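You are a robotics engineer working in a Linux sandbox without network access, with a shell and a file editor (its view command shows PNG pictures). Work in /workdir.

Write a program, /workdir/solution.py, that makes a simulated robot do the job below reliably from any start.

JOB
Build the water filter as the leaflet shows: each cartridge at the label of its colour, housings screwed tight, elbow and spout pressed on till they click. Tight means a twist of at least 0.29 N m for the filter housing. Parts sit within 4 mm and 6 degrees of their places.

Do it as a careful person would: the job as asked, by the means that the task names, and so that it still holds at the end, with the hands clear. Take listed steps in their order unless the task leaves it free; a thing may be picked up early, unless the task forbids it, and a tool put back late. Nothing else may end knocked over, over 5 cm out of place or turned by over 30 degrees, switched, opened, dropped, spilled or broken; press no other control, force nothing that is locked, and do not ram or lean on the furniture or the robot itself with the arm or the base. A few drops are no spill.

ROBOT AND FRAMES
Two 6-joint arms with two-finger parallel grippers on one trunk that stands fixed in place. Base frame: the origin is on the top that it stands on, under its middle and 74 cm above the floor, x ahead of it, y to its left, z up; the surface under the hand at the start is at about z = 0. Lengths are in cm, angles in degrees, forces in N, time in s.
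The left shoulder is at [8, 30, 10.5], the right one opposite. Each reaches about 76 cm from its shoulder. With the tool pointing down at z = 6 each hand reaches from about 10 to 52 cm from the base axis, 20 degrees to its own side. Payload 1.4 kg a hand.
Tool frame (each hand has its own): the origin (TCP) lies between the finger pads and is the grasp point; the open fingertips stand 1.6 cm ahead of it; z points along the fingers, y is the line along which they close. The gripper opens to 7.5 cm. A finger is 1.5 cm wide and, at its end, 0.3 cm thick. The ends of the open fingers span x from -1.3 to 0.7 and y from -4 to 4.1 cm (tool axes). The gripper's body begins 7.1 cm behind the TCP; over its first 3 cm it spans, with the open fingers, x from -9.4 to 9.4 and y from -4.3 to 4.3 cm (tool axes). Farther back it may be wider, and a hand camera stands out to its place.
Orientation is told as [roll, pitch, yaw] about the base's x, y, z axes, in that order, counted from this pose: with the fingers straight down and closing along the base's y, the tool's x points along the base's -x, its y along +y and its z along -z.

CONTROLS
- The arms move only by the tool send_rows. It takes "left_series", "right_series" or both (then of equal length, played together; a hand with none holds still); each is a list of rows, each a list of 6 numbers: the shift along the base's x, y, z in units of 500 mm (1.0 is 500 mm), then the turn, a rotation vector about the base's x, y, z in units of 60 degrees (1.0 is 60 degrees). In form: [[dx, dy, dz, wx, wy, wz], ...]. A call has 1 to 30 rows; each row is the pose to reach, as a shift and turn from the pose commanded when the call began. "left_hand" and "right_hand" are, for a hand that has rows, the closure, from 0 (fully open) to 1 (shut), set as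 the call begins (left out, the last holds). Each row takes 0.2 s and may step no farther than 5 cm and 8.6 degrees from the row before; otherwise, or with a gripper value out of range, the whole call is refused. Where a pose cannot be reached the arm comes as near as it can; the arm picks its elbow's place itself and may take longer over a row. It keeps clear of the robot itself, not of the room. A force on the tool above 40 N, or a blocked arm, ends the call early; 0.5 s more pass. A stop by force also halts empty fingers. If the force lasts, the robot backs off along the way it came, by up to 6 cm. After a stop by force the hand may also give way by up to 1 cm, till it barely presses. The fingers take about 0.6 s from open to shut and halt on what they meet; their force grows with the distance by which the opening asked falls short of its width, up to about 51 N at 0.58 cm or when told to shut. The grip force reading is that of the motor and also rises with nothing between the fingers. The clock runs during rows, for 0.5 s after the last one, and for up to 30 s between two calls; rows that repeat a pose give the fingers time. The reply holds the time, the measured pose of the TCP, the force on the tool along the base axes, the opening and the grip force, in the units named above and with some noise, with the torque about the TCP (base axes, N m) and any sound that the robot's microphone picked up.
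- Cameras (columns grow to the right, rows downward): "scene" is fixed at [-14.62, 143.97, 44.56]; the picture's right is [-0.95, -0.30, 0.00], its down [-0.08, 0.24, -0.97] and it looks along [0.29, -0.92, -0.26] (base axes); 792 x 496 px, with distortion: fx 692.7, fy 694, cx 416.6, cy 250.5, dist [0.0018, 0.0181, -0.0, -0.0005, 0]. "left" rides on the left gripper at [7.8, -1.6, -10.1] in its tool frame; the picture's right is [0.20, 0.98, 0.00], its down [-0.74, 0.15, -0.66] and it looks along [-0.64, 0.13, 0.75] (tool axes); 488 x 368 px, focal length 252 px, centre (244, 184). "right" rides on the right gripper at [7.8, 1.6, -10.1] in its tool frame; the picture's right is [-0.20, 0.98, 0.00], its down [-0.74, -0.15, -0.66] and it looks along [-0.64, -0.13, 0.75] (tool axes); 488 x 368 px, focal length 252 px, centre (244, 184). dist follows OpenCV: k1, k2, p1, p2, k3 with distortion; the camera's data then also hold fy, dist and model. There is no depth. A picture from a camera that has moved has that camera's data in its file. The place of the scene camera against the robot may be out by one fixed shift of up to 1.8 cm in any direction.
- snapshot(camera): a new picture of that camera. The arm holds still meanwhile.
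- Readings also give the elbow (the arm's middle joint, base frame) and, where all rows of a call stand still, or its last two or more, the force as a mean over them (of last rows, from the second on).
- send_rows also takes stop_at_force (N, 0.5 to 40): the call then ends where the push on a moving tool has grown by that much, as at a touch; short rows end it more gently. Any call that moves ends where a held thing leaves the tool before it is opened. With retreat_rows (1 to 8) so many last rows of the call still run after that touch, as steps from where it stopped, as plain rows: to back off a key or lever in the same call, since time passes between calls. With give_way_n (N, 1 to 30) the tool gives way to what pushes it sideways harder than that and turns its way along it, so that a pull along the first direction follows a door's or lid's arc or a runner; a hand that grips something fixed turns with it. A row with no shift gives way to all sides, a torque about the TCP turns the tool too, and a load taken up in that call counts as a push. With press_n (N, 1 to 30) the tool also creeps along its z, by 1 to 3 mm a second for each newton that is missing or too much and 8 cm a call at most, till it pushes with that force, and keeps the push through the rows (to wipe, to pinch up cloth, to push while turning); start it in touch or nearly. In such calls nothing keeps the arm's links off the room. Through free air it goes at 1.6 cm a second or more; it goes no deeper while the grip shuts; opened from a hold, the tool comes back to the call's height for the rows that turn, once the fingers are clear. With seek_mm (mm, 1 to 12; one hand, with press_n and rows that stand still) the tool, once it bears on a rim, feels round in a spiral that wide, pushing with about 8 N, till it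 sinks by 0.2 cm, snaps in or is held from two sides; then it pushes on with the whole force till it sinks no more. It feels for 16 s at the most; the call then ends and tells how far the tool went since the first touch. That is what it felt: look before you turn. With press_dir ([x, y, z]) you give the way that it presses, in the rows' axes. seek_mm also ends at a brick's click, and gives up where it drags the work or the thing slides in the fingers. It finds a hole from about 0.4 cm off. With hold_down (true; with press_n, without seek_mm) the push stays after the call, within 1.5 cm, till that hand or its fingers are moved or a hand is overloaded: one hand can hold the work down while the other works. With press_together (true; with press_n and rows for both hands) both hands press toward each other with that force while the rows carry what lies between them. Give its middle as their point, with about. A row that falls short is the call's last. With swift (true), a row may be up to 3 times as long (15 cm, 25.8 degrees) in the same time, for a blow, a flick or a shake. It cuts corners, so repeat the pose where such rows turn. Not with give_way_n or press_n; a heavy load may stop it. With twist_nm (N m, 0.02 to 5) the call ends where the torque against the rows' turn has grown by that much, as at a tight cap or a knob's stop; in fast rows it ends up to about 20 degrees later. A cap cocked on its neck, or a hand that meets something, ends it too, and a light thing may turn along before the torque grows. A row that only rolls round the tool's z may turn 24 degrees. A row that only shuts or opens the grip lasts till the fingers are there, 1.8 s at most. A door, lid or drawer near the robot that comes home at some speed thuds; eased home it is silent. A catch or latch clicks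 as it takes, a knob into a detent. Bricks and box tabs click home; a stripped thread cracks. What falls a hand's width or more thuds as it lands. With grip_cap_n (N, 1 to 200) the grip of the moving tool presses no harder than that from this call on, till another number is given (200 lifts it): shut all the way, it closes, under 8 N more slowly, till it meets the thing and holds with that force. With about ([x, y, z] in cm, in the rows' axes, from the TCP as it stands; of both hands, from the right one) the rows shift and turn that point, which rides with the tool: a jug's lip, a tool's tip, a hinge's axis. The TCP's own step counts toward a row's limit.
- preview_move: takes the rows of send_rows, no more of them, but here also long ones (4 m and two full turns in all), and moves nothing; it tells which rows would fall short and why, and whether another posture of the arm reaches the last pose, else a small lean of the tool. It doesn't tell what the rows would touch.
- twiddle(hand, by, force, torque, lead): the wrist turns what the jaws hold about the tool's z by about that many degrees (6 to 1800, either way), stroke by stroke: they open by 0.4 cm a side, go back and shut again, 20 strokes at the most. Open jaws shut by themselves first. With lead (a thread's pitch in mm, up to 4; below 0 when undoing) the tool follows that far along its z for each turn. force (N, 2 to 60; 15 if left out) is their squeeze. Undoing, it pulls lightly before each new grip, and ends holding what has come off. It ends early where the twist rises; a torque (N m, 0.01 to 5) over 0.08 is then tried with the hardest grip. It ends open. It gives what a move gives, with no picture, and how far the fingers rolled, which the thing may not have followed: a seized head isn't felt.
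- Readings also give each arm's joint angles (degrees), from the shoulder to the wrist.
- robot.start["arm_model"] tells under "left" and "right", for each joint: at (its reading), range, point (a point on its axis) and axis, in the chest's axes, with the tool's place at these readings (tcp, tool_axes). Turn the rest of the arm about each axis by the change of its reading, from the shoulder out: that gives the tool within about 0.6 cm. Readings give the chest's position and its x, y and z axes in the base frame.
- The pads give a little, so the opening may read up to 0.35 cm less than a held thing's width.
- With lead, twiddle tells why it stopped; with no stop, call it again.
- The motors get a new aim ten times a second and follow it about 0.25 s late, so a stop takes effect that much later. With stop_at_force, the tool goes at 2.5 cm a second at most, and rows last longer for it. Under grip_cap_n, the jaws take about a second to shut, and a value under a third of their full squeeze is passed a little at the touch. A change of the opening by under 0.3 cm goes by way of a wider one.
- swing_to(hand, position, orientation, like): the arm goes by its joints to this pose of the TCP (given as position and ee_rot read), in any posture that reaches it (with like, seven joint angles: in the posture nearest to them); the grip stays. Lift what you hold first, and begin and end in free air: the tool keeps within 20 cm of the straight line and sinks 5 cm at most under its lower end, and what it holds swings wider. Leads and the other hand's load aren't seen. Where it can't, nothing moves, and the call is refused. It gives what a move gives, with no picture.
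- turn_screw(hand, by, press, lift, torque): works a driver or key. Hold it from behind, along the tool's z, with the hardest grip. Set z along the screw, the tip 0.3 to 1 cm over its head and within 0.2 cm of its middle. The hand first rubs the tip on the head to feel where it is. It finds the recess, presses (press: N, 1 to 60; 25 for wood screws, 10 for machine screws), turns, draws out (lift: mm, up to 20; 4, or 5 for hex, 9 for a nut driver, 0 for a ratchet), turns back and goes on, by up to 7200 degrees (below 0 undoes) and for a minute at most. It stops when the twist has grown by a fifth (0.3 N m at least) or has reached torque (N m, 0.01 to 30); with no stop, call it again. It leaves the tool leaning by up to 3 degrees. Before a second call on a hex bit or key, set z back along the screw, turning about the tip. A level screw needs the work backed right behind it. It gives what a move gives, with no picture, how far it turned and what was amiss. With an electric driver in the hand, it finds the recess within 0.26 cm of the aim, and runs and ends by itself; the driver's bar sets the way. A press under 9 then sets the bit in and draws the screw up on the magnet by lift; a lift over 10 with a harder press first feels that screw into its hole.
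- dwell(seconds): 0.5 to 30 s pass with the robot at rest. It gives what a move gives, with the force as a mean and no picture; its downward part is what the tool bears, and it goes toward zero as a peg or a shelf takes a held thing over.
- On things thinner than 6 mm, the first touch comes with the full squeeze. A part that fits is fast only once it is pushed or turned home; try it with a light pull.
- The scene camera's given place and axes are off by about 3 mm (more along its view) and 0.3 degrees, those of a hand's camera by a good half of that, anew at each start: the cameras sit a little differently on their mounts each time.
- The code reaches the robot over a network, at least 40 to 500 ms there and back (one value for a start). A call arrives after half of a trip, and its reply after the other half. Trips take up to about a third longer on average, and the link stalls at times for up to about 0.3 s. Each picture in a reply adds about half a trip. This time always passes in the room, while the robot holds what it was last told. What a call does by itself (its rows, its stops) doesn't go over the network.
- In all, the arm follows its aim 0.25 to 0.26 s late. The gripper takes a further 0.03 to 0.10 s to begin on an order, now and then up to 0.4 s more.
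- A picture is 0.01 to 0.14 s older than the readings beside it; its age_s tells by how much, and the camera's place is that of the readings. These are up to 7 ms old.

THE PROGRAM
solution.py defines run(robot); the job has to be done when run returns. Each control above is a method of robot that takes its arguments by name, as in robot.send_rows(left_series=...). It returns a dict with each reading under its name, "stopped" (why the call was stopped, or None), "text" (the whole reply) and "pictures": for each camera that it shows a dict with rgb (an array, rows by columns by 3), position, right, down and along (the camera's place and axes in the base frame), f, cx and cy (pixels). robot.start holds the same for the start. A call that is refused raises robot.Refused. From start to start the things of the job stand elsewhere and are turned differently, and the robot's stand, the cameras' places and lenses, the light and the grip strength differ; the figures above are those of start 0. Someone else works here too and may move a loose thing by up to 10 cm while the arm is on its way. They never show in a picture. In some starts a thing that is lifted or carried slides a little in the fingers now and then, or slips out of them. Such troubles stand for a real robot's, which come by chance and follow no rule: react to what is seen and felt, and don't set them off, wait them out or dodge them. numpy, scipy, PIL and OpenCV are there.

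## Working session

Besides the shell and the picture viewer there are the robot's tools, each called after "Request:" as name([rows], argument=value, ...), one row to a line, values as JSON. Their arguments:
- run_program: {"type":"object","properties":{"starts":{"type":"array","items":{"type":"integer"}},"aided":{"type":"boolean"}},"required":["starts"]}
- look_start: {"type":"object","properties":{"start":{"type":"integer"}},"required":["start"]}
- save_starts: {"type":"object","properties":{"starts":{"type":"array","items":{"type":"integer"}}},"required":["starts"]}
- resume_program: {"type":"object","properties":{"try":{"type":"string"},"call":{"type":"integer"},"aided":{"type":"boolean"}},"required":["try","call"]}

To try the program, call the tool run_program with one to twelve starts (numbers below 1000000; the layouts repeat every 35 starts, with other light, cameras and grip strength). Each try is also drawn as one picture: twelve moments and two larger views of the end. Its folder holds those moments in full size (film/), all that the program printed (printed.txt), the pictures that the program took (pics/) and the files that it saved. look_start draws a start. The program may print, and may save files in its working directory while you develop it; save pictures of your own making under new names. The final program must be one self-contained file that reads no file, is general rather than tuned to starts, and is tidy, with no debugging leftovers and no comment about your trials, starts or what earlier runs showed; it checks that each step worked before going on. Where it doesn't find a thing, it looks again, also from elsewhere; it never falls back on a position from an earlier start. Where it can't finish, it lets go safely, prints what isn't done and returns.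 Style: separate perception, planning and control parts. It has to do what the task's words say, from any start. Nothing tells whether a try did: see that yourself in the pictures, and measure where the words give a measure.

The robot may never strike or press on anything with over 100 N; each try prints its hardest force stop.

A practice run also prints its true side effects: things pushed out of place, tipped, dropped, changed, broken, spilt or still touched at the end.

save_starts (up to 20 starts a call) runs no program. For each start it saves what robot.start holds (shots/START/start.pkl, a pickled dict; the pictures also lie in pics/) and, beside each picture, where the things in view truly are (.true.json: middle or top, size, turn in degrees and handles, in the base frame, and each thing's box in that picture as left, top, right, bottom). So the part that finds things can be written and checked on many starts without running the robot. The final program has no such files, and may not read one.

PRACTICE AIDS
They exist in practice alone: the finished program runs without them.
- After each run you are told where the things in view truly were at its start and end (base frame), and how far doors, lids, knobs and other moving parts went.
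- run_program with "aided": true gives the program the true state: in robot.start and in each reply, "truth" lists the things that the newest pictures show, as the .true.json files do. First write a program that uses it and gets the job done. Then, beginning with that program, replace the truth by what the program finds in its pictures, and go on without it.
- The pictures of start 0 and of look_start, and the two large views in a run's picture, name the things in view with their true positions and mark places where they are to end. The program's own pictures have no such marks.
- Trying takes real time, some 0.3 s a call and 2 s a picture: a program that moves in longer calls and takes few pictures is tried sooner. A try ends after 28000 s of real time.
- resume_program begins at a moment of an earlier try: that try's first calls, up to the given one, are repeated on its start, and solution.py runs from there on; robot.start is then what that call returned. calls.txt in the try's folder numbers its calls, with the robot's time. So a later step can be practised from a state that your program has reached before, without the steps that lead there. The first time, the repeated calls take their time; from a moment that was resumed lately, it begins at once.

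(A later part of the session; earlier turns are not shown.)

```bash
cd /workdir && wc -l src/*.py && ls
```

```text
   184 src/a_geometry.py
   172 src/b_arm.py
    86 src/c2_atlas.py
   288 src/c_vision.py
   166 src/d_parts.py
   158 src/e_world.py
    61 src/f_detect.py
   204 src/g2_find.py
   141 src/g_track.py
   423 src/h_plan.py
   130 src/i_control.py
   321 src/j_task.py
  2334 total
base0.py
build.py
cal5.pkl
dev.py
dump.py
dump2.py
e1.py
e2.py
e3.py
exp1.py
exp2.py
exp3.py
exp4.py
explib.py
fr.py
geo.py
gripmask.pkl
hook.py
hs.py
kin.py
lg
manposes.pkl
mont.py
par
pics
q.py
rep.py
runs
shape_man.py
shape_parts.py
shapefit.py
shots
solution.py
spoutviews.pkl
src
src_v1
st.py
start0
sub.py
sv.py
t1.py
t10.py
t11.py
t12.py
t13.py
t14.py
t15.py
t2.py
t3.py
t4.py
t5.py
t6.py
t7.py
t8.py
t9.py
tdet.py
tplan.py
tr.py
truthlib.py
v
```

```bash
cd /workdir && cat src/j_task.py
```

```text
from i_control import *
# ======================================================================================
# The job
# ======================================================================================

SQUEEZE = {SEAL: 5, WASHER: 15, CAP: 20, HOUSING: 200, ELBOW: 200, SPOUT: 200, **dict.fromkeys(CARTRIDGES, 30)}
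TWIST = 0.62  # N m as read: the 0.29 that count as tight, the joints' friction and a margin
MOST_SETBACKS = 25


class Builder:
    def __init__(self, robot):
        chest, models = np.array(robot.start["chest position"]), robot.start["arm_model"]
        self.arms = [Arm(side, chest + [*models[side]["point"][0][:2], models[side]["point"][1][2]]) for side in SIDES]
        self.world = World(self.arms)
        self.planner = Planner(self.world)
        self.driver = Driver(robot, self.arms)
        self.parked_views = []
        self.move = None

    def build(self):
        """Work through the leaflet. After a setback, put things straight and go on from how they then stand."""
        world, setbacks = self.world, 0
        self.begin()
        for _ in range(8 * len(world.steps)):
            if not world.open_steps():
                break
            try:
                self.free_hands()
                self.advance(world.open_steps())
            except Setback as setback:
                setbacks += 1
                print(f"Trying again: {setback}.")
                if setbacks > MOST_SETBACKS:
                    raise

    def advance(self, steps):
        world = self.world
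        if world.lost_at is not None or {MANIFOLD, *(step.kind for step in steps)} & set(world.missing()):
            self.search()
            if steps != world.open_steps():
                return
        if any(step.part for step in steps):
            self.screw(next(step for step in steps if step.part))
            return
        self.move = world.manifold and self.planner.next_move(steps)
        if not self.move:
            self.search()
            raise Setback(f"no way is found to mount the {steps[0].kind.name}")
        view = self.pick(self.move)
        if self.move.step:
            self.mount(self.move, view)
        else:
            self.put_down(self.move, self.move.target)

    # ---- Getting about ----

    def go(self, arm, joints, opening=None):
        way = self.planner.route(arm, joints, max(arm.opening, opening or 0))
        self.driver.travel(arm, way, opening, 0.8 if self.world.load(arm) else 1.0)

    def park(self, but=None):
        for arm in self.arms:
            if arm is not but and joint_distance(arm.joints, PARKED) > 5:
                self.go(arm, PARKED)

    def draw_back(self, arm, distance):
        """Back out along the fingers, as far as the arm can."""
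        way = arm.reach(arm.pose @ shift(-Z * np.linspace(0.1, distance, 10)[:, None]))
        self.driver.travel(arm, arm.within(way[:max(1, leading(arm.slack(way) > -6))], 1.2), pace=0.5)

    def grips(self, arm, kind, grasp):
        return max(grasp.width * kind.squeezed - 0.7, 0.3) < arm.opening < grasp.width + 0.6

    def free_hands(self):
        """Put back what a hand still holds, and get an empty hand clear of what it has reached for."""
        move = self.move
        if not move:
            return
        arm, thing = move.arm, move.thing
        if thing.host is arm and self.grips(arm, thing.kind, move.grasp):
            self.put_down(move, move.source)
            return
        if thing.host is arm:
            self.world.lose(thing)
        self.move = None
        self.driver.stay(arm, move.grasp.opening)
        self.draw_back(arm, move.grasp.standoff)

    def finish(self):
        """Leave the hands empty and clear, and tell what isn't done."""
        for action in (self.free_hands, self.free_hands, self.park):
            try:
                action()
            except Setback as setback:
                print(f"While getting clear: {setback}.")
        undone = [f"{step.kind.name} at {step.place}" for step in self.world.steps if not step.done]
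        print(f"Not done: {', '.join(undone)}." if undone else "The filter is built.")

    # ---- Looking ----

    def view(self, arm=None):
        return self.world.view(self.driver.picture(arm.side if arm else "scene"), arm)

    def nearest_arms(self, point):
        return sorted(self.arms, key=lambda arm: norm(arm.base - point))

    def tour(self, arms, count, focus=None, earlier=()):
        views, blinkers = [], [view for view in self.parked_views if view.arm in arms]
        for arm, stops in self.planner.lookouts(blinkers, count, focus, earlier).items():
            self.park(but=arm)
            for joints in stops:
                self.go(arm, joints, 0.3)
                views.append(self.view(arm))
        return views

    def begin(self):
        """Find the board, the arms' errors and all things."""
        world = self.world
        world.board = find_board(self.view())
        for arm in self.arms:
            self.go(arm, PARKED)
            self.driver.stay(arm, 0.3)
        self.parked_views = [self.view(arm) for arm in self.arms]
        views = self.tour(self.arms, 7)
        calibrate_on_board(world, views)
        world.casts = colour_casts(world, views)
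        take_stock(world, views)
        self.search(views)

    def search(self, views=()):
        """Look for what is missing: round the place where it was lost, then everywhere."""
        world, focus, views = self.world, self.world.lost_at, list(views)
        rounds = [(self.arms, 4, None), (self.arms, 4, None)]
        if focus is not None:
            near, far = self.nearest_arms(focus)
            rounds = [([near], 3, focus), ([far], 3, focus)] + rounds
        for arms, count, centre in rounds:
            if views and not world.missing():
                break
            if world.glimpsed_at is not None:
                views += self.tour([self.nearest_arms(world.glimpsed_at)[0]], 2, world.glimpsed_at)
                take_stock(world, views)
            if not views or world.missing():
                views += self.tour(arms, count, centre, views)
                take_stock(world, views)
        world.uncharted, world.lost_at, world.glimpsed_at = [], None, None

    # ---- Taking and putting ----

    def pick(self, move):
        """Take a thing and lift it. Gives the view of it in the fingers."""
        thing, arm, grasp, driver = move.thing, move.arm, move.grasp, self.driver
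        hold = inverse(thing.pose) @ move.source
        self.park(but=arm)
        self.go(arm, self.planner.lead_in(arm, move.source @ grasp.pose, grasp), grasp.opening)
        for backs in ([grasp.standoff - 0.7], [0.7, 0.0]):
            if not sight(self.world, self.view(arm), thing):
                self.world.lose(thing)
                raise Setback(f"the {thing.kind.name} isn't where it was")
            if norm(place_of(thing.pose @ hold - move.source)) > 1.5:
                raise Setback(f"the {thing.kind.name} has moved")
            for back in backs:
                driver.settle(arm, thing.pose @ hold @ grasp.pose @ shift(-Z * back), 0.12 + 0.25 * back)
        move.source = thing.pose @ hold
        driver.stay(arm, 0.0, grip_cap_n=SQUEEZE[thing.kind])
        if not self.grips(arm, thing.kind, grasp):
            raise Setback(f"the fingers have missed the {thing.kind.name}")
        seat = inverse(arm.pose) @ move.source
        thing.host, thing.seat = arm, shift(-Y * place_of(seat @ grasp.pose)) @ seat
        driver.glide(arm, shift(Z * LIFT) @ arm.pose, pace=0.3)
        return self.look_at_load(move)

    def look_at_load(self, move):
        if not self.grips(move.arm, move.thing.kind, move.grasp):
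            raise Setback(f"the {move.thing.kind.name} has slipped out")
        view = self.view(move.arm)
        sight_held(self.world, view, move.thing)
        return view

    def let_go(self, move):
        """Open the fingers and back out. Gives the view of the thing that was left."""
        self.driver.stay(move.arm, move.grasp.opening)
        pose = move.thing.pose
        move.thing.rest_on(self.world.landmark(move.thing.kind, pose), pose)
        self.draw_back(move.arm, move.grasp.standoff)
        self.move = None
        return self.view(move.arm)

    def put_down(self, move, pose):
        thing, arm = move.thing, move.arm
        self.go(arm, arm.within(arm.reach(shift(Z * LIFT) @ pose @ inverse(thing.seat))))
        self.look_at_load(move)
        self.driver.press(arm, shift(-Z * 0.1) @ pose @ inverse(thing.seat))
        if not sight(self.world, self.let_go(move), thing):
            self.world.lose(thing)

    def mount(self, move, view):
        """Bring the part in the fingers into its seat, let go, and see that it sits there."""
        thing, arm, step, world, driver = move.thing, move.arm, move.step, self.world, self.driver
        seat = inverse(world.manifold.pose) @ move.target
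        seat[:3, 3] = place_of(step.seat)

        def tool_at(height, aside=(0, 0)):
            return world.manifold.pose @ shift([*aside, height]) @ seat @ inverse(thing.seat)

        def look():
            return sight_assembly(world, self.look_at_load(move))

        self.go(arm, self.planner.vantage(view, tool_at(step.entry + HOVER)))
        if not look():
            world.lost_at = world.manifold.middle
            raise Setback("the manifold isn't where it was")
        if norm(place_of(tool_at(step.entry + HOVER) - arm.pose)) > 2:
            self.go(arm, driver.line(arm, tool_at(step.entry + HOVER))[-1])
            look()
        driver.sounds.clear()
        aside = (0, 0)
        for guess in 0.2 * np.array([[0, 0], [1, 0], [-1, 0], [0, 1], [0, -1], [0, 0]]):
            for above in (0.9, 0.3):
                driver.settle(arm, tool_at(step.entry + above, aside), 0.15, place_of(thing.seat))
                look()
            if self.slide_on(move, tool_at, aside):
                break
            lean = axis_of(inverse(world.manifold.pose) @ thing.pose)[:2]
            aside = -0.1 * unit(lean) if norm(lean) > 0.06 else guess
            driver.glide(arm, shift(Z * place_of(tool_at(step.entry + 1.2) - arm.pose)) @ arm.pose, pace=0.3)
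            look()
        else:
            raise Setback(f"the {thing.kind.name} doesn't go on")
        inspect(world, self.let_go(move), thing, step)
        if not step.part:
            raise Setback(f"the {thing.kind.name} doesn't sit right")

    def slide_on(self, move, tool_at, aside):
        """Lower the part till it is home; elbow and spout are pressed till they click. Tells whether that worked."""
        thing, arm, step, driver = move.thing, move.arm, move.step, self.driver
        home = move.grasp.drop

        def height():
            return (inverse(self.world.manifold.pose @ step.seat) @ thing.pose)[2, 3]

        def tipped():
            self.look_at_load(move)
            return angle_between(axis_of(thing.pose), axis_of(self.world.manifold.pose)) > 6

        levels = [step.entry - 0.2, step.entry - 0.6, 1.2, 0.5]
        for level in sorted({min(level, step.entry - 0.2) for level in levels if level > home + 0.2}, reverse=True):
            if height() > level + 0.25:
                driver.press(arm, tool_at(level, aside))
                if thing.kind in (SEAL, WASHER) and level < step.entry - 0.3 and tipped():
                    return False
            if height() > level + 0.45:
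                return False
        driver.press(arm, tool_at(home or -0.25, aside))
        if thing.kind not in (ELBOW, SPOUT):
            return height() < home + 0.35 and self.grips(arm, thing.kind, move.grasp)
        for depth in (0.8, 1.6, 2.6, 3.6):
            if not driver.heard("snap", "click"):
                driver.press(arm, tool_at(-depth, aside), 25)
        step.clicked = driver.heard("snap", "click")
        driver.follow(arm, driver.line(arm, shift(Z * 0.05) @ arm.pose))
        return step.clicked

    # ---- Screwing ----

    def screw(self, step):
        """Turn a housing that stands on its thread, stroke by stroke, till it is tight."""
        housing, driver = step.part, self.driver
        arm, grasp, first, last, door = self.planner.strokes(housing)
        wide, turned = grasp.width + 1.3, 0.0

        def tool_at(angle):
            return housing.pose @ turn(Z, angle) @ grasp.pose

        def angle_now():
            middle = (first + last) / 2
            return middle + heading((inverse(tool_at(middle) @ inverse(grasp.pose)) @ arm.pose @ inverse(grasp.pose))[:, 0])

        def arc(angles):
            return arm.reach(housing.pose @ turn(Z, angles) @ inverse(housing.pose) @ arm.pose)

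        self.park(but=arm)
        self.go(arm, arm.reach(tool_at(door) @ shift(-4 * Z)), wide)
        inspect(self.world, self.view(arm), housing, step)
        if not step.part:
            raise Setback("the housing doesn't stand on its thread")
        self.move = Move(housing, arm, grasp, housing.pose, housing.pose, 0.0)
        driver.glide(arm, tool_at(door))
        while not step.tight:
            if turned > 8 * 360:
                raise Setback("the housing doesn't get tight")
            driver.travel(arm, arm.reach(tool_at(np.linspace(angle_now(), first, 20))))
            driver.settle(arm, tool_at(first), 0.25)
            driver.stay(arm, 0.0, grip_cap_n=SQUEEZE[HOUSING])
            if not self.grips(arm, HOUSING, grasp):
                raise Setback("the fingers have missed the housing")
            share = np.linspace(0, 1, int((first - last) / (7 if turned < 600 else 4.5)) + 2)[1:]
            sinking = shift(-Z * (np.minimum(3 * share, 0.4) + share * THREAD_PITCH * (first - last) / 360)[:, None])
            if driver.wind(arm, arm.reach(sinking @ arm.tool(arc(share * (last - first)))), twist_nm=0.4):
                for _ in range(7):
                    driver.wind(arm, arc([-1, -2, -2, -2]))
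                    step.tight = driver.torque(arm) @ axis_of(housing.pose) > TWIST
                    if step.tight:
                        break
            turned += first - angle_now()
            housing.seat[2, 3] = max(TIGHT_FOOT, housing.seat[2, 3] - THREAD_PITCH * (first - angle_now()) / 360)
            driver.follow(arm, driver.line(arm, shift(Z * 0.02) @ arm.pose), wide)
        driver.travel(arm, arm.reach(tool_at(np.linspace(angle_now(), door, 20))))
        self.draw_back(arm, 4)
        self.move = None
        inspect(self.world, self.view(arm), housing, step)


def run(robot):
    builder = Builder(robot)
    try:
        builder.build()
    except Setback as setback:
        print(f"Giving up: {setback}.")
    builder.finish()
```

```bash
cd /workdir && cat src/h_plan.py
```

```text
from g2_find import *
# ======================================================================================
# Planning
# ======================================================================================

PARKED = np.array([0.0, -45.0, 110.0, 80.0, 0.0, 0.0])
LIFT = 2.5  # a part is raised and lowered straight by so much
HOVER = 2.0  # and brought to so far above where it begins to slide on


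@dataclass(eq=False)
class Grasp:
    pose: np.ndarray  # of the tool, in the part's frame
    width: float
    cost: float
    exact: bool = True  # fit to mount the part, not only to put it elsewhere
    drop: float = 0.0  # fingertips that reach below the part have to let it go so far above its seat
    standoff: float = 5.0  # the fingers come in along their own direction from so far away

    @property
    def opening(self):
        return min(self.width + 1.6, FULL_OPENING - 0.1)


def pinch(height, tilt, pad, azimuth=0.0, aside=(0.0, 0.0)):
    """The tool pose that puts a point between the pads (tool x, z) on the part's axis, the tool leaning by 'tilt'."""
    return shift([*aside, height]) @ turn(Z, azimuth) @ turn(Y, -tilt) @ DOWN @ shift([-pad[0], 0, -pad[1]])


def tip_grasps(width, middle, lowest, tilts, cost=0.0):
    """Grasps of a flat part at height 'middle', in which the fingertips reach down to 'lowest'."""
    grasps = []
    for tilt in tilts:
        beyond = (middle - lowest - 0.3 * np.sin(np.radians(abs(tilt)))) / np.cos(np.radians(tilt))
        pad = (0.35 * np.sign(tilt), 1.6 - beyond)
        grasps.append(Grasp(pinch(middle, tilt, pad), width, cost + abs(tilt) / 15, drop=max(0.0, 0.1 - lowest)))
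    return grasps


def barrel_grasps(kind, easy_tilt):
    """Grasps of a tall round part: near its top end and, to stand it up, from the side."""
    top, width = kind.height - 1.55, 2 * kind.radius
    grasps = [Grasp(pinch(top, tilt, (-0.3, 0.2)), width, tilt / easy_tilt) for tilt in (0, 12, 24, 35, 45)]
    return grasps + [Grasp(pinch(height, tilt, (0, 0.6)), width, 4, exact=False)
                     for height, tilt in grid((top, kind.height * 0.62), (-105, -90, -75, -60, -45, 45, 60, 75, 90))]


def elbow_grasps():
    across = [Grasp(pinch(2.1, tilt, (0, 0.6), azimuth), 1.9, abs(tilt) / 30)
              for tilt, azimuth in grid((-30, -20, -10, 0, 15, 30, 40), (0, 180))]
    return across + [Grasp(pinch(2.35, tilt, (0, 0.6), azimuth, (-0.68, 0)), 3.3, 3, exact=False)
                     for tilt, azimuth in grid((0, 15, 30), (-90, 90))]


def spout_grasps():
    neck = [Grasp(pinch(10.2, tilt, (-0.2, 0.2), azimuth, (0, -0.2)), 0.8, abs(tilt) / 30)
            for tilt, azimuth in grid((-45, -30, -15, 0, 15, 30, 45), (-90, 90))]
    return neck + [Grasp(pinch(5.0, 58, (0, 0.7), azimuth), 0.8, 4, exact=False) for azimuth in range(-180, 1, 20)]


RING_TILTS = (0, 10, 20, 30, 40)
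GRASPS = {SEAL: tip_grasps(5.8, 0.25, -0.3, RING_TILTS) + tip_grasps(5.8, 0.25, 0.02, RING_TILTS, 8),
          WASHER: tip_grasps(2.8, 0.22, -0.3, RING_TILTS) + tip_grasps(2.8, 0.22, 0.02, RING_TILTS, 8),
          CAP: tip_grasps(4.6, 0.9, 0.25, range(0, 46, 9)), HOUSING: barrel_grasps(HOUSING, 25),
          ELBOW: elbow_grasps(), SPOUT: spout_grasps(), **{kind: barrel_grasps(kind, 15) for kind in CARTRIDGES}}


@dataclass
class Holds:
    """For each arm and grasp: the cost of holding a thing at some place, and the best of its like poses there."""
    costs: np.ndarray
    poses: np.ndarray


@dataclass
class Move:
    """An arm, its grasp, and a thing's pose where it is taken and where it is left: in a step's seat, or loose."""
    thing: Thing
    arm: Arm
    grasp: Grasp
    source: np.ndarray
    target: np.ndarray
    cost: float
    step: Step = None


def joint_distance(a, b):
    return norm((a - b) * [1, 1, 0.8, 0.5, 0.5, 0.4])


def cheapest(moves):
    return min((move for move in moves if move and np.isfinite(move.cost)), key=lambda move: move.cost, default=None)


def alike(kind, pose):
    """The poses in which a part would look and serve the same."""
    if not kind.round:
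        return pose[None]
    poses = pose @ turn(Z, np.arange(0, 360, 15) + heading(pose[2]))
    if kind in CARTRIDGES and lying(pose):
        poses = np.vstack([poses, poses @ about(Z * kind.height / 2, turn(X, 180))])
    return poses


def ways(tools, standoff, rise):
    """For each tool pose: itself, and the poses on its way in and on its way up."""
    return np.stack([tools, tools @ shift(-Z * standoff / 2), tools @ shift(-Z * standoff),
                     shift(Z * rise / 2) @ tools, shift(Z * rise) @ tools], -3)


class Planner:
    def __init__(self, world):
        self.world = world
        self.rng = np.random.default_rng(0)

    # ---- What is clear and in reach ----

    def obstacles(self, arm, ignore=(), alone=False):
        """All that an arm must keep off; 'alone' counts on the other arm to be parked."""
        solids = self.world.furniture()
        for thing in self.world.things:
            if thing not in ignore and thing.host is not arm:
                solids += thing.solids()
        for other in self.world.arms:
            if other is not arm:
                joints = PARKED if alone else other.joints
                solids += other.solids(joints) + [block([-9.4, -6, -9], [1, 6, 1.6]).moved(other.tool(joints))]
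        return solids

    def hand_balls(self, arm, opening):
        """The gripper and what it holds."""
        load = self.world.load(arm)
        clouds = [solid.moved(load.seat).cloud()[::3] for solid in load.kind.solids] if load else []
        return np.vstack([gripper_balls(opening)] + [np.insert(cloud, 3, 0.2, 1) for cloud in clouds])

    @staticmethod
    def gaps(arm, joints, hand, solids, far=3.0):
        """For each posture and each ball of the arm: its distance from the nearest solid, up to 'far'."""
        centres, radii = arm.balls(joints, hand)
        points, sizes = centres.reshape(-1, 3), np.tile(radii, len(joints))
        low, high = (points.T - sizes - far).copy(), (points.T + sizes + far).copy()
        lowest, highest = low.min(1), high.max(1)
        gaps = np.full(len(points), far)
        for solid in solids:
            least, most = solid.bounds()
            if np.all((lowest < most) & (highest > least)):
                near = np.flatnonzero(((low < most[:, None]) & (high > least[:, None])).all(0))
                gaps[near] = np.minimum(gaps[near], solid.distance(points[near]) - sizes[near])
        return gaps.reshape(len(joints), len(radii)), radii

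    def room(self, arm, joints, hand, solids):
        """How far each posture keeps from all solids; minus infinity if it is out of reach."""
        return np.where(arm.slack(joints) > -3, self.gaps(arm, joints, hand, solids)[0].min(1), -np.inf)

    def posture_costs(self, arm, tools, hand, solids):
        """The cost of each series of tool poses (series x poses); infinite if one is out of reach or not clear."""
        costs = np.full(len(tools), np.inf)
        able = np.flatnonzero(arm.slack(arm.reach(tools[:, 0])) > 0)
        if len(able):
            joints = arm.reach(tools[able])
            fine = (arm.slack(joints).min(1) > 0) & (self.gaps(arm, joints[:, 0], hand, solids, 0.1)[0].min(1) > 0)
            able, joints = able[fine], joints[fine]
        if len(able):
            gaps, radii = self.gaps(arm, joints.reshape(-1, 6), hand, solids)
            gaps = gaps.reshape(len(able), -1, len(radii)).min(1)
            tight = np.clip(1 - gaps / (0.3 + 0.5 * radii), 0, 1)[:, radii > 0.5].max(1)
            elbow, lean, roll = joints[:, 0, [2, 4, 5]].T
            stretch = np.maximum(0, 60 - elbow) / 20 + (roll / 110) ** 2 + (lean / 60) ** 2
            strain = np.maximum(0, 1 - arm.slack(joints).min(1) / 3)
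            costs[able] = np.where(gaps.min(1) > 0, 3 * tight + stretch + strain, np.inf)
        return costs

    def holds(self, thing, pose, ignore=(), rise=LIFT, leaving=True):
        grasps, poses = GRASPS[thing.kind], alike(thing.kind, pose)
        tools = np.array([ways(shift(Z * grasp.drop * leaving) @ poses @ grasp.pose, grasp.standoff, rise)
                          for grasp in grasps])
        slant = np.abs(tools[:, :, 0, 2, 1])
        costs = np.full((len(self.world.arms), *slant.shape), np.inf)
        for arm, own in zip(self.world.arms, costs):
            solids = self.obstacles(arm, (thing, *ignore), alone=True)
            for width, opening in {(grasp.width, grasp.opening) for grasp in grasps}:
                chosen = np.array([[grasp.width == width] for grasp in grasps]) & (slant < 0.55)
                shut = width if leaving else width * thing.kind.squeezed
                if chosen.any():
                    hand = np.vstack([gripper_balls(opening), gripper_balls(shut)])
                    own[chosen] = self.posture_costs(arm, tools[chosen], hand, solids) + 4 * slant[chosen]
        return Holds(costs.min(2), poses[costs.argmin(2)])

    # ---- Which thing goes where next, and by which grasp ----

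    def link(self, thing, source, target, step=None):
        """The best move between two holds."""
        grasps = GRASPS[thing.kind]
        costs = source.costs + target.costs + [grasp.cost if grasp.exact or not step else np.inf for grasp in grasps]
        a, g = np.unravel_index(costs.argmin(), costs.shape)
        return Move(thing, self.world.arms[a], grasps[g], source.poses[a, g], target.poses[a, g], costs[a, g], step)

    def at_source(self, thing, ignore=()):
        return self.holds(thing, thing.pose, ignore, leaving=False)

    def at_seat(self, thing, step, ignore=()):
        return self.holds(thing, self.world.manifold.pose @ step.seat, ignore, step.entry + HOVER)

    def next_move(self, steps):
        """A move that brings one of these steps nearer: straight to the seat, by a detour, or by making room."""
        pairs = [(thing, step) for step in steps for thing in self.world.loose(step.kind)]
        sources = {thing: self.at_source(thing) for thing in dict(pairs)}
        for step in steps:
            things = self.world.loose(step.kind)
            seat = things and self.at_seat(things[0], step)
            move = cheapest(self.link(thing, sources[thing], seat, step) for thing in things)
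            if move:
                return move
        for plan, (thing, step) in itertools.product((self.detour, self.clearing), pairs):
            move = plan(thing, step)
            if move:
                return move
        return None

    def free_spots(self, thing, radius, count, keep_off=()):
        """Places on even ground, clear of other things and in easy reach, where a thing can be put down."""
        world = self.world
        points = np.vstack([thing.middle * [1, 1, 0], grid(np.arange(14, 52, 2), np.arange(-64, 65, 2), [0])])
        ground = world.floor(points[:, None] + lathe([(radius + 1, 0), (radius / 2, 0)]))
        points[:, 2] = ground[:, 0]
        solids = [solid for other in world.things if other is not thing for solid in other.solids()]
        room = np.min([solid.distance(points + 2 * Z) for solid in (*solids, *world.fixtures(), *keep_off)], 0) - radius
        ranges = np.sort([norm((points - arm.base)[:, :2]) for arm in world.arms], 0)
        costs = np.maximum(9 - room, 0) + np.abs(ranges[0] - 30) / 4 + ranges[1] / 15 + norm(points - thing.middle) / 20
        costs[(room < 2.5) | (np.ptp(ground, axis=1) > 0)] = np.inf
        spots = []
        while len(spots) < count and np.isfinite(costs.min()):
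            spots.append(points[costs.argmin()])
            costs[norm(points - spots[-1]) < 9] = np.inf
        return spots

    def stops(self, thing, keep_off=()):
        """Batches of poses in which a thing could be put down on its way, the simplest first."""
        kind = thing.kind
        for spot in self.free_spots(thing, kind.radius, 8, keep_off):
            yield shift(spot) @ turn(Z, [0] if kind.round else np.arange(0, 360, 30))
        if lying(thing.pose):
            laid = shift(-thing.middle * [1, 1, 0] - Z * self.world.floor(thing.middle)) @ thing.pose
            for spot in self.free_spots(thing, kind.height / 2, 4, keep_off):
                yield shift(spot) @ turn(Z, np.arange(0, 180 if kind in CARTRIDGES else 360, 30)) @ laid

    def detour(self, thing, step, ignore=()):
        """The first move of the best way to a seat on which the thing may be put down and taken anew."""
        nodes = [self.at_source(thing, ignore), self.at_seat(thing, step, ignore)]
        if any(np.isinf(node.costs).all() for node in nodes):
            return None
        for count, poses in enumerate(self.stops(thing)):
            nodes += [self.holds(thing, pose) for pose in poses]
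            links = [[self.link(thing, a, b, step if b is nodes[1] else None) for b in nodes] for a in nodes]
            costs = np.array([[link.cost + 3 for link in row] for row in links])
            following = dijkstra(costs.T, indices=1, return_predecessors=True)[1][0]
            if following > 0 and count > 1:
                return links[0][following]
        return None

    def clearing(self, thing, step):
        """A move that takes another loose thing out of the way of this one."""
        others = sorted((other for other in self.world.loose() if other is not thing),
                        key=lambda other: norm(other.middle - thing.middle) - other.kind.height)
        for ignore in [[other] for other in others[:3]] + [others]:
            wish = self.detour(thing, step, ignore)
            if not wish:
                continue
            tools = ways(np.array([wish.source, wish.target]) @ wish.grasp.pose, wish.grasp.standoff, LIFT)
            joints, hand = wish.arm.reach(tools.reshape(-1, 4, 4)), gripper_balls(wish.grasp.opening)
            needed = [post(4, 0, 20).moved(shift(point * [1, 1, 0]))
                      for point in carry(tools[:, 0], [[0, 0, 0], [8, 0, -14], [-5, 0, -18]]).reshape(-1, 3)]
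            for other in ignore:
                if self.room(wish.arm, joints, hand, other.solids()).min() < 0:
                    source = self.at_source(other)
                    move = cheapest(self.link(other, source, self.holds(other, pose))
                                    for poses in self.stops(other, needed) for pose in poses)
                    if move:
                        return move
        return None

    def strokes(self, housing):
        """An arm, a grasp, the first and last angle of a long clockwise stroke round a housing, and one to come in at."""
        angles = np.arange(720, 0, -10.0)
        best = (np.inf,)
        for arm, grasp in itertools.product(self.world.arms, GRASPS[HOUSING]):
            if not grasp.exact:
                continue
            solids = self.obstacles(arm, [housing], alone=True)
            tools = housing.pose @ turn(Z, angles[:36]) @ grasp.pose
            heights = shift([0 * Z, 0.5 * Z, -Z]) @ tools[:, None]
            costs = self.posture_costs(arm, heights, gripper_balls(grasp.width + 1.2), solids)
            doors = self.posture_costs(arm, tools[:, None] @ shift([-2 * Z, -4 * Z]), gripper_balls(7), solids)
            for length in range(3, 18):
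                spans = np.lib.stride_tricks.sliding_window_view(np.tile([costs, doors], 2), length + 1, 1)
                means = spans[0].mean(1) + spans[1].min(1)
                first = means.argmin()
                cost = means[first] + grasp.cost + 50 / length
                if cost < best[0]:
                    best = (cost, arm, grasp, *angles[[first, first + length, first + spans[1, first].argmin()]])
        if np.isinf(best[0]):
            raise Setback("no hand can turn the housing")
        return best[1:]

    # ---- Ways through free air ----

    def lead_in(self, arm, tool, grasp):
        """The posture farthest back along the fingers from which the hand can come straight in."""
        joints = arm.reach(tool @ shift(-Z * np.linspace(grasp.standoff, 12, 8)[:, None]))
        joints = arm.within(joints[:max(1, leading(arm.slack(joints) > -3))])
        rooms = self.room(arm, joints, gripper_balls(grasp.opening), self.obstacles(arm))
        return joints[max(0, leading(rooms >= min(rooms[0] - 0.1, 1.5)) - 1)]

    def route(self, arm, goal, opening):
        """Postures that lead the arm to a goal: up, across and down. A load is carried no higher than it has to be."""
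        solids, hand = self.obstacles(arm), self.hand_balls(arm, opening)

        def room(joints):
            return self.room(arm, joints, hand, solids)

        def raised(joints, height):
            tool = arm.tool(joints)
            rise = min(height - carry(tool, hand[:, :3])[:, 2].min(), norm(place_of(arm.pose - arm.tool(goal))[:2]))
            if rise < 1:
                return joints[None]
            way = arm.reach(shift(np.linspace(0, rise, 9)[:, None] * Z) @ tool)
            way[1:, 3] = arm.within(way[1:], -1)[:, 3]
            rooms = room(way)
            return way[:max(1, leading(rooms >= min(rooms[0] - 0.1, 1.5)))]

        tries = [(9.5, 2.5, 0), (13, 2.5, 0)] if self.world.load(arm) else []
        for height, margin, count in tries + [(17, 2.5, 60), (17, 1.5, 120), (17, 0.6, 250)]:
            up, down = raised(arm.joints, height), raised(goal, height)[::-1]
            across = self.connect(arm, up[-1], down[0], room, margin, count)
            if across is not None:
                return np.vstack([up, across, down])
        raise Setback("no clear way for the arm")

    def connect(self, arm, start, goal, room, margin, count):
        """The shortest chain of random postures from start to goal that keeps a margin, or None."""
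        ends = np.array([start, goal])
        end_rooms, end_places = room(ends), place_of(arm.tool(ends))

        def free(joints):
            away = norm(place_of(arm.tool(joints))[:, None] - end_places)
            return room(joints) >= np.minimum(margin, (end_rooms - 0.3 + 0.06 * margin * away).min(1))

        if free(polyline(ends, 3.0)).all():
            return ends
        if not count:
            return None
        nodes = start + self.rng.uniform(-0.2, 1.2, (count, 1)).clip(0, 1) * (goal - start)
        nodes += self.rng.uniform(0.15, 1, (count, 1)) * self.rng.normal([0, -25, 5, 0, 0, 0], 20, (count, 6))
        nodes = arm.within(nodes.clip(Arm.LOW, Arm.HIGH))
        nodes = np.vstack([ends, nodes[free(nodes)]])
        lengths = joint_distance(nodes[:, None], nodes) + 3
        checked = set()
        while len(checked) < 2 * count:
            previous = dijkstra(lengths, indices=1, return_predecessors=True)[1]
            if previous[0] < 0:
                break
            chain = [0]
            while chain[-1] != 1:
                chain.append(previous[chain[-1]])
            for edge in set(itertools.pairwise(chain)) - checked:
                checked.add(edge)
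                if not free(polyline(nodes[list(edge)], 3.0)).all():
                    lengths[edge] = lengths[edge[::-1]] = np.inf
                    break
            else:
                return nodes[chain]
        return None

    # ---- Where to look from ----

    @staticmethod
    def visibility(view, joints, points, hidden=None):
        """How well the camera of a hand's view would show each point from each posture, from 0 to 1."""
        cameras = view.arm.tool(joints) @ view.arm.mount
        as_now = carry(view.pose @ inverse(cameras), points)
        return view.shows(view.project(as_now), hidden) * np.clip((62 - norm(as_now - view.eye)) / 30, 0, 1)

    def vantage(self, view, tool):
        """The posture nearest to a tool pose from which the manifold shows past the fingers and their load."""
        arm, manifold = view.arm, self.world.manifold
        changes = grid(range(-15, 16, 3), range(-15, 16, 3), (-8, -4, 0, 3, 6), (0, 15, 30))
        joints = arm.reach(shift(changes[:, :3]) @ tool @ turn(Y, changes[:, 3]))
        able = (arm.slack(joints) > 0) | ~changes.any(1)
        changes, joints = changes[able], joints[able]
        points = carry(manifold.pose, grid(np.linspace(-16, 16, 17), (-5, -2, 2, 5), [0]))
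        share = self.visibility(view, joints, points, self.world.hidden_by_load(view)).mean(1)
        hand, solids = self.hand_balls(arm, arm.opening), self.obstacles(arm)
        return next(joints[i] for i in np.argsort(norm(changes * [1, 1, 1, 0.4]) + 80 * np.maximum(0, 0.35 - share))
                    if not changes[i].any() or self.room(arm, joints[[i]], hand, solids)[0] > 2)

    def lookouts(self, views, count, focus=None, earlier=()):
        """For the arm of each view, postures that add most to earlier views of the table, or of a focus on it."""
        points = carry(self.world.board.pose, grid(np.arange(-36, 34, 4), np.arange(-52, 59, 4), [2.5]))
        points = points[np.min([solid.distance(points) for solid in self.world.fixtures()], 0) > 1]
        if focus is None:
            wanted = 1 / (1 + self.world.board.solids()[0].distance(points) / 10)
        else:
            wanted = np.exp(-(norm((points - focus)[:, :2]) / 14) ** 2)
        for view in earlier:
            wanted *= 1 - 0.6 * self.visibility(view, view.joints, points)
        postures = np.array([[yaw, shoulder, elbow, 84, lean, roll]
                             for yaw, lean, roll in grid(range(-84, 85, 14), (-20, 0, 20), range(-110, 111, 55))
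                             for shoulder, elbow in ((-42, 120), (-25, 100), (-5, 85), (15, 62), (27, 50))])
        postures[:, 0] += self.rng.uniform(-5, 5)
        choices, chosen = {}, {view.arm: [] for view in views}
        for view in views:
            solids = self.obstacles(view.arm, alone=True)
            clear = view.arm.within(postures)
            clear = clear[self.room(view.arm, clear, gripper_balls(0), solids) > 2.5]
            choices[view.arm] = clear, self.visibility(view, clear, points) * self.rng.uniform(0.9, 1, (len(clear), 1))
        for _, (arm, (clear, quality)) in itertools.product(range(count), choices.items()):
            novelty = np.min([joint_distance(clear, other) / 50 for other in chosen[arm]] + [np.ones(len(clear))], 0)
            best = np.argmax(quality @ wanted * novelty)
            chosen[arm].append(clear[best])
            wanted *= 1 - 0.6 * quality[best]
        return {arm: min(itertools.permutations(stops),
                         key=lambda order: joint_distance(np.array(order), [arm.joints, *order[:-1]]).sum())
                for arm, stops in chosen.items()}
```

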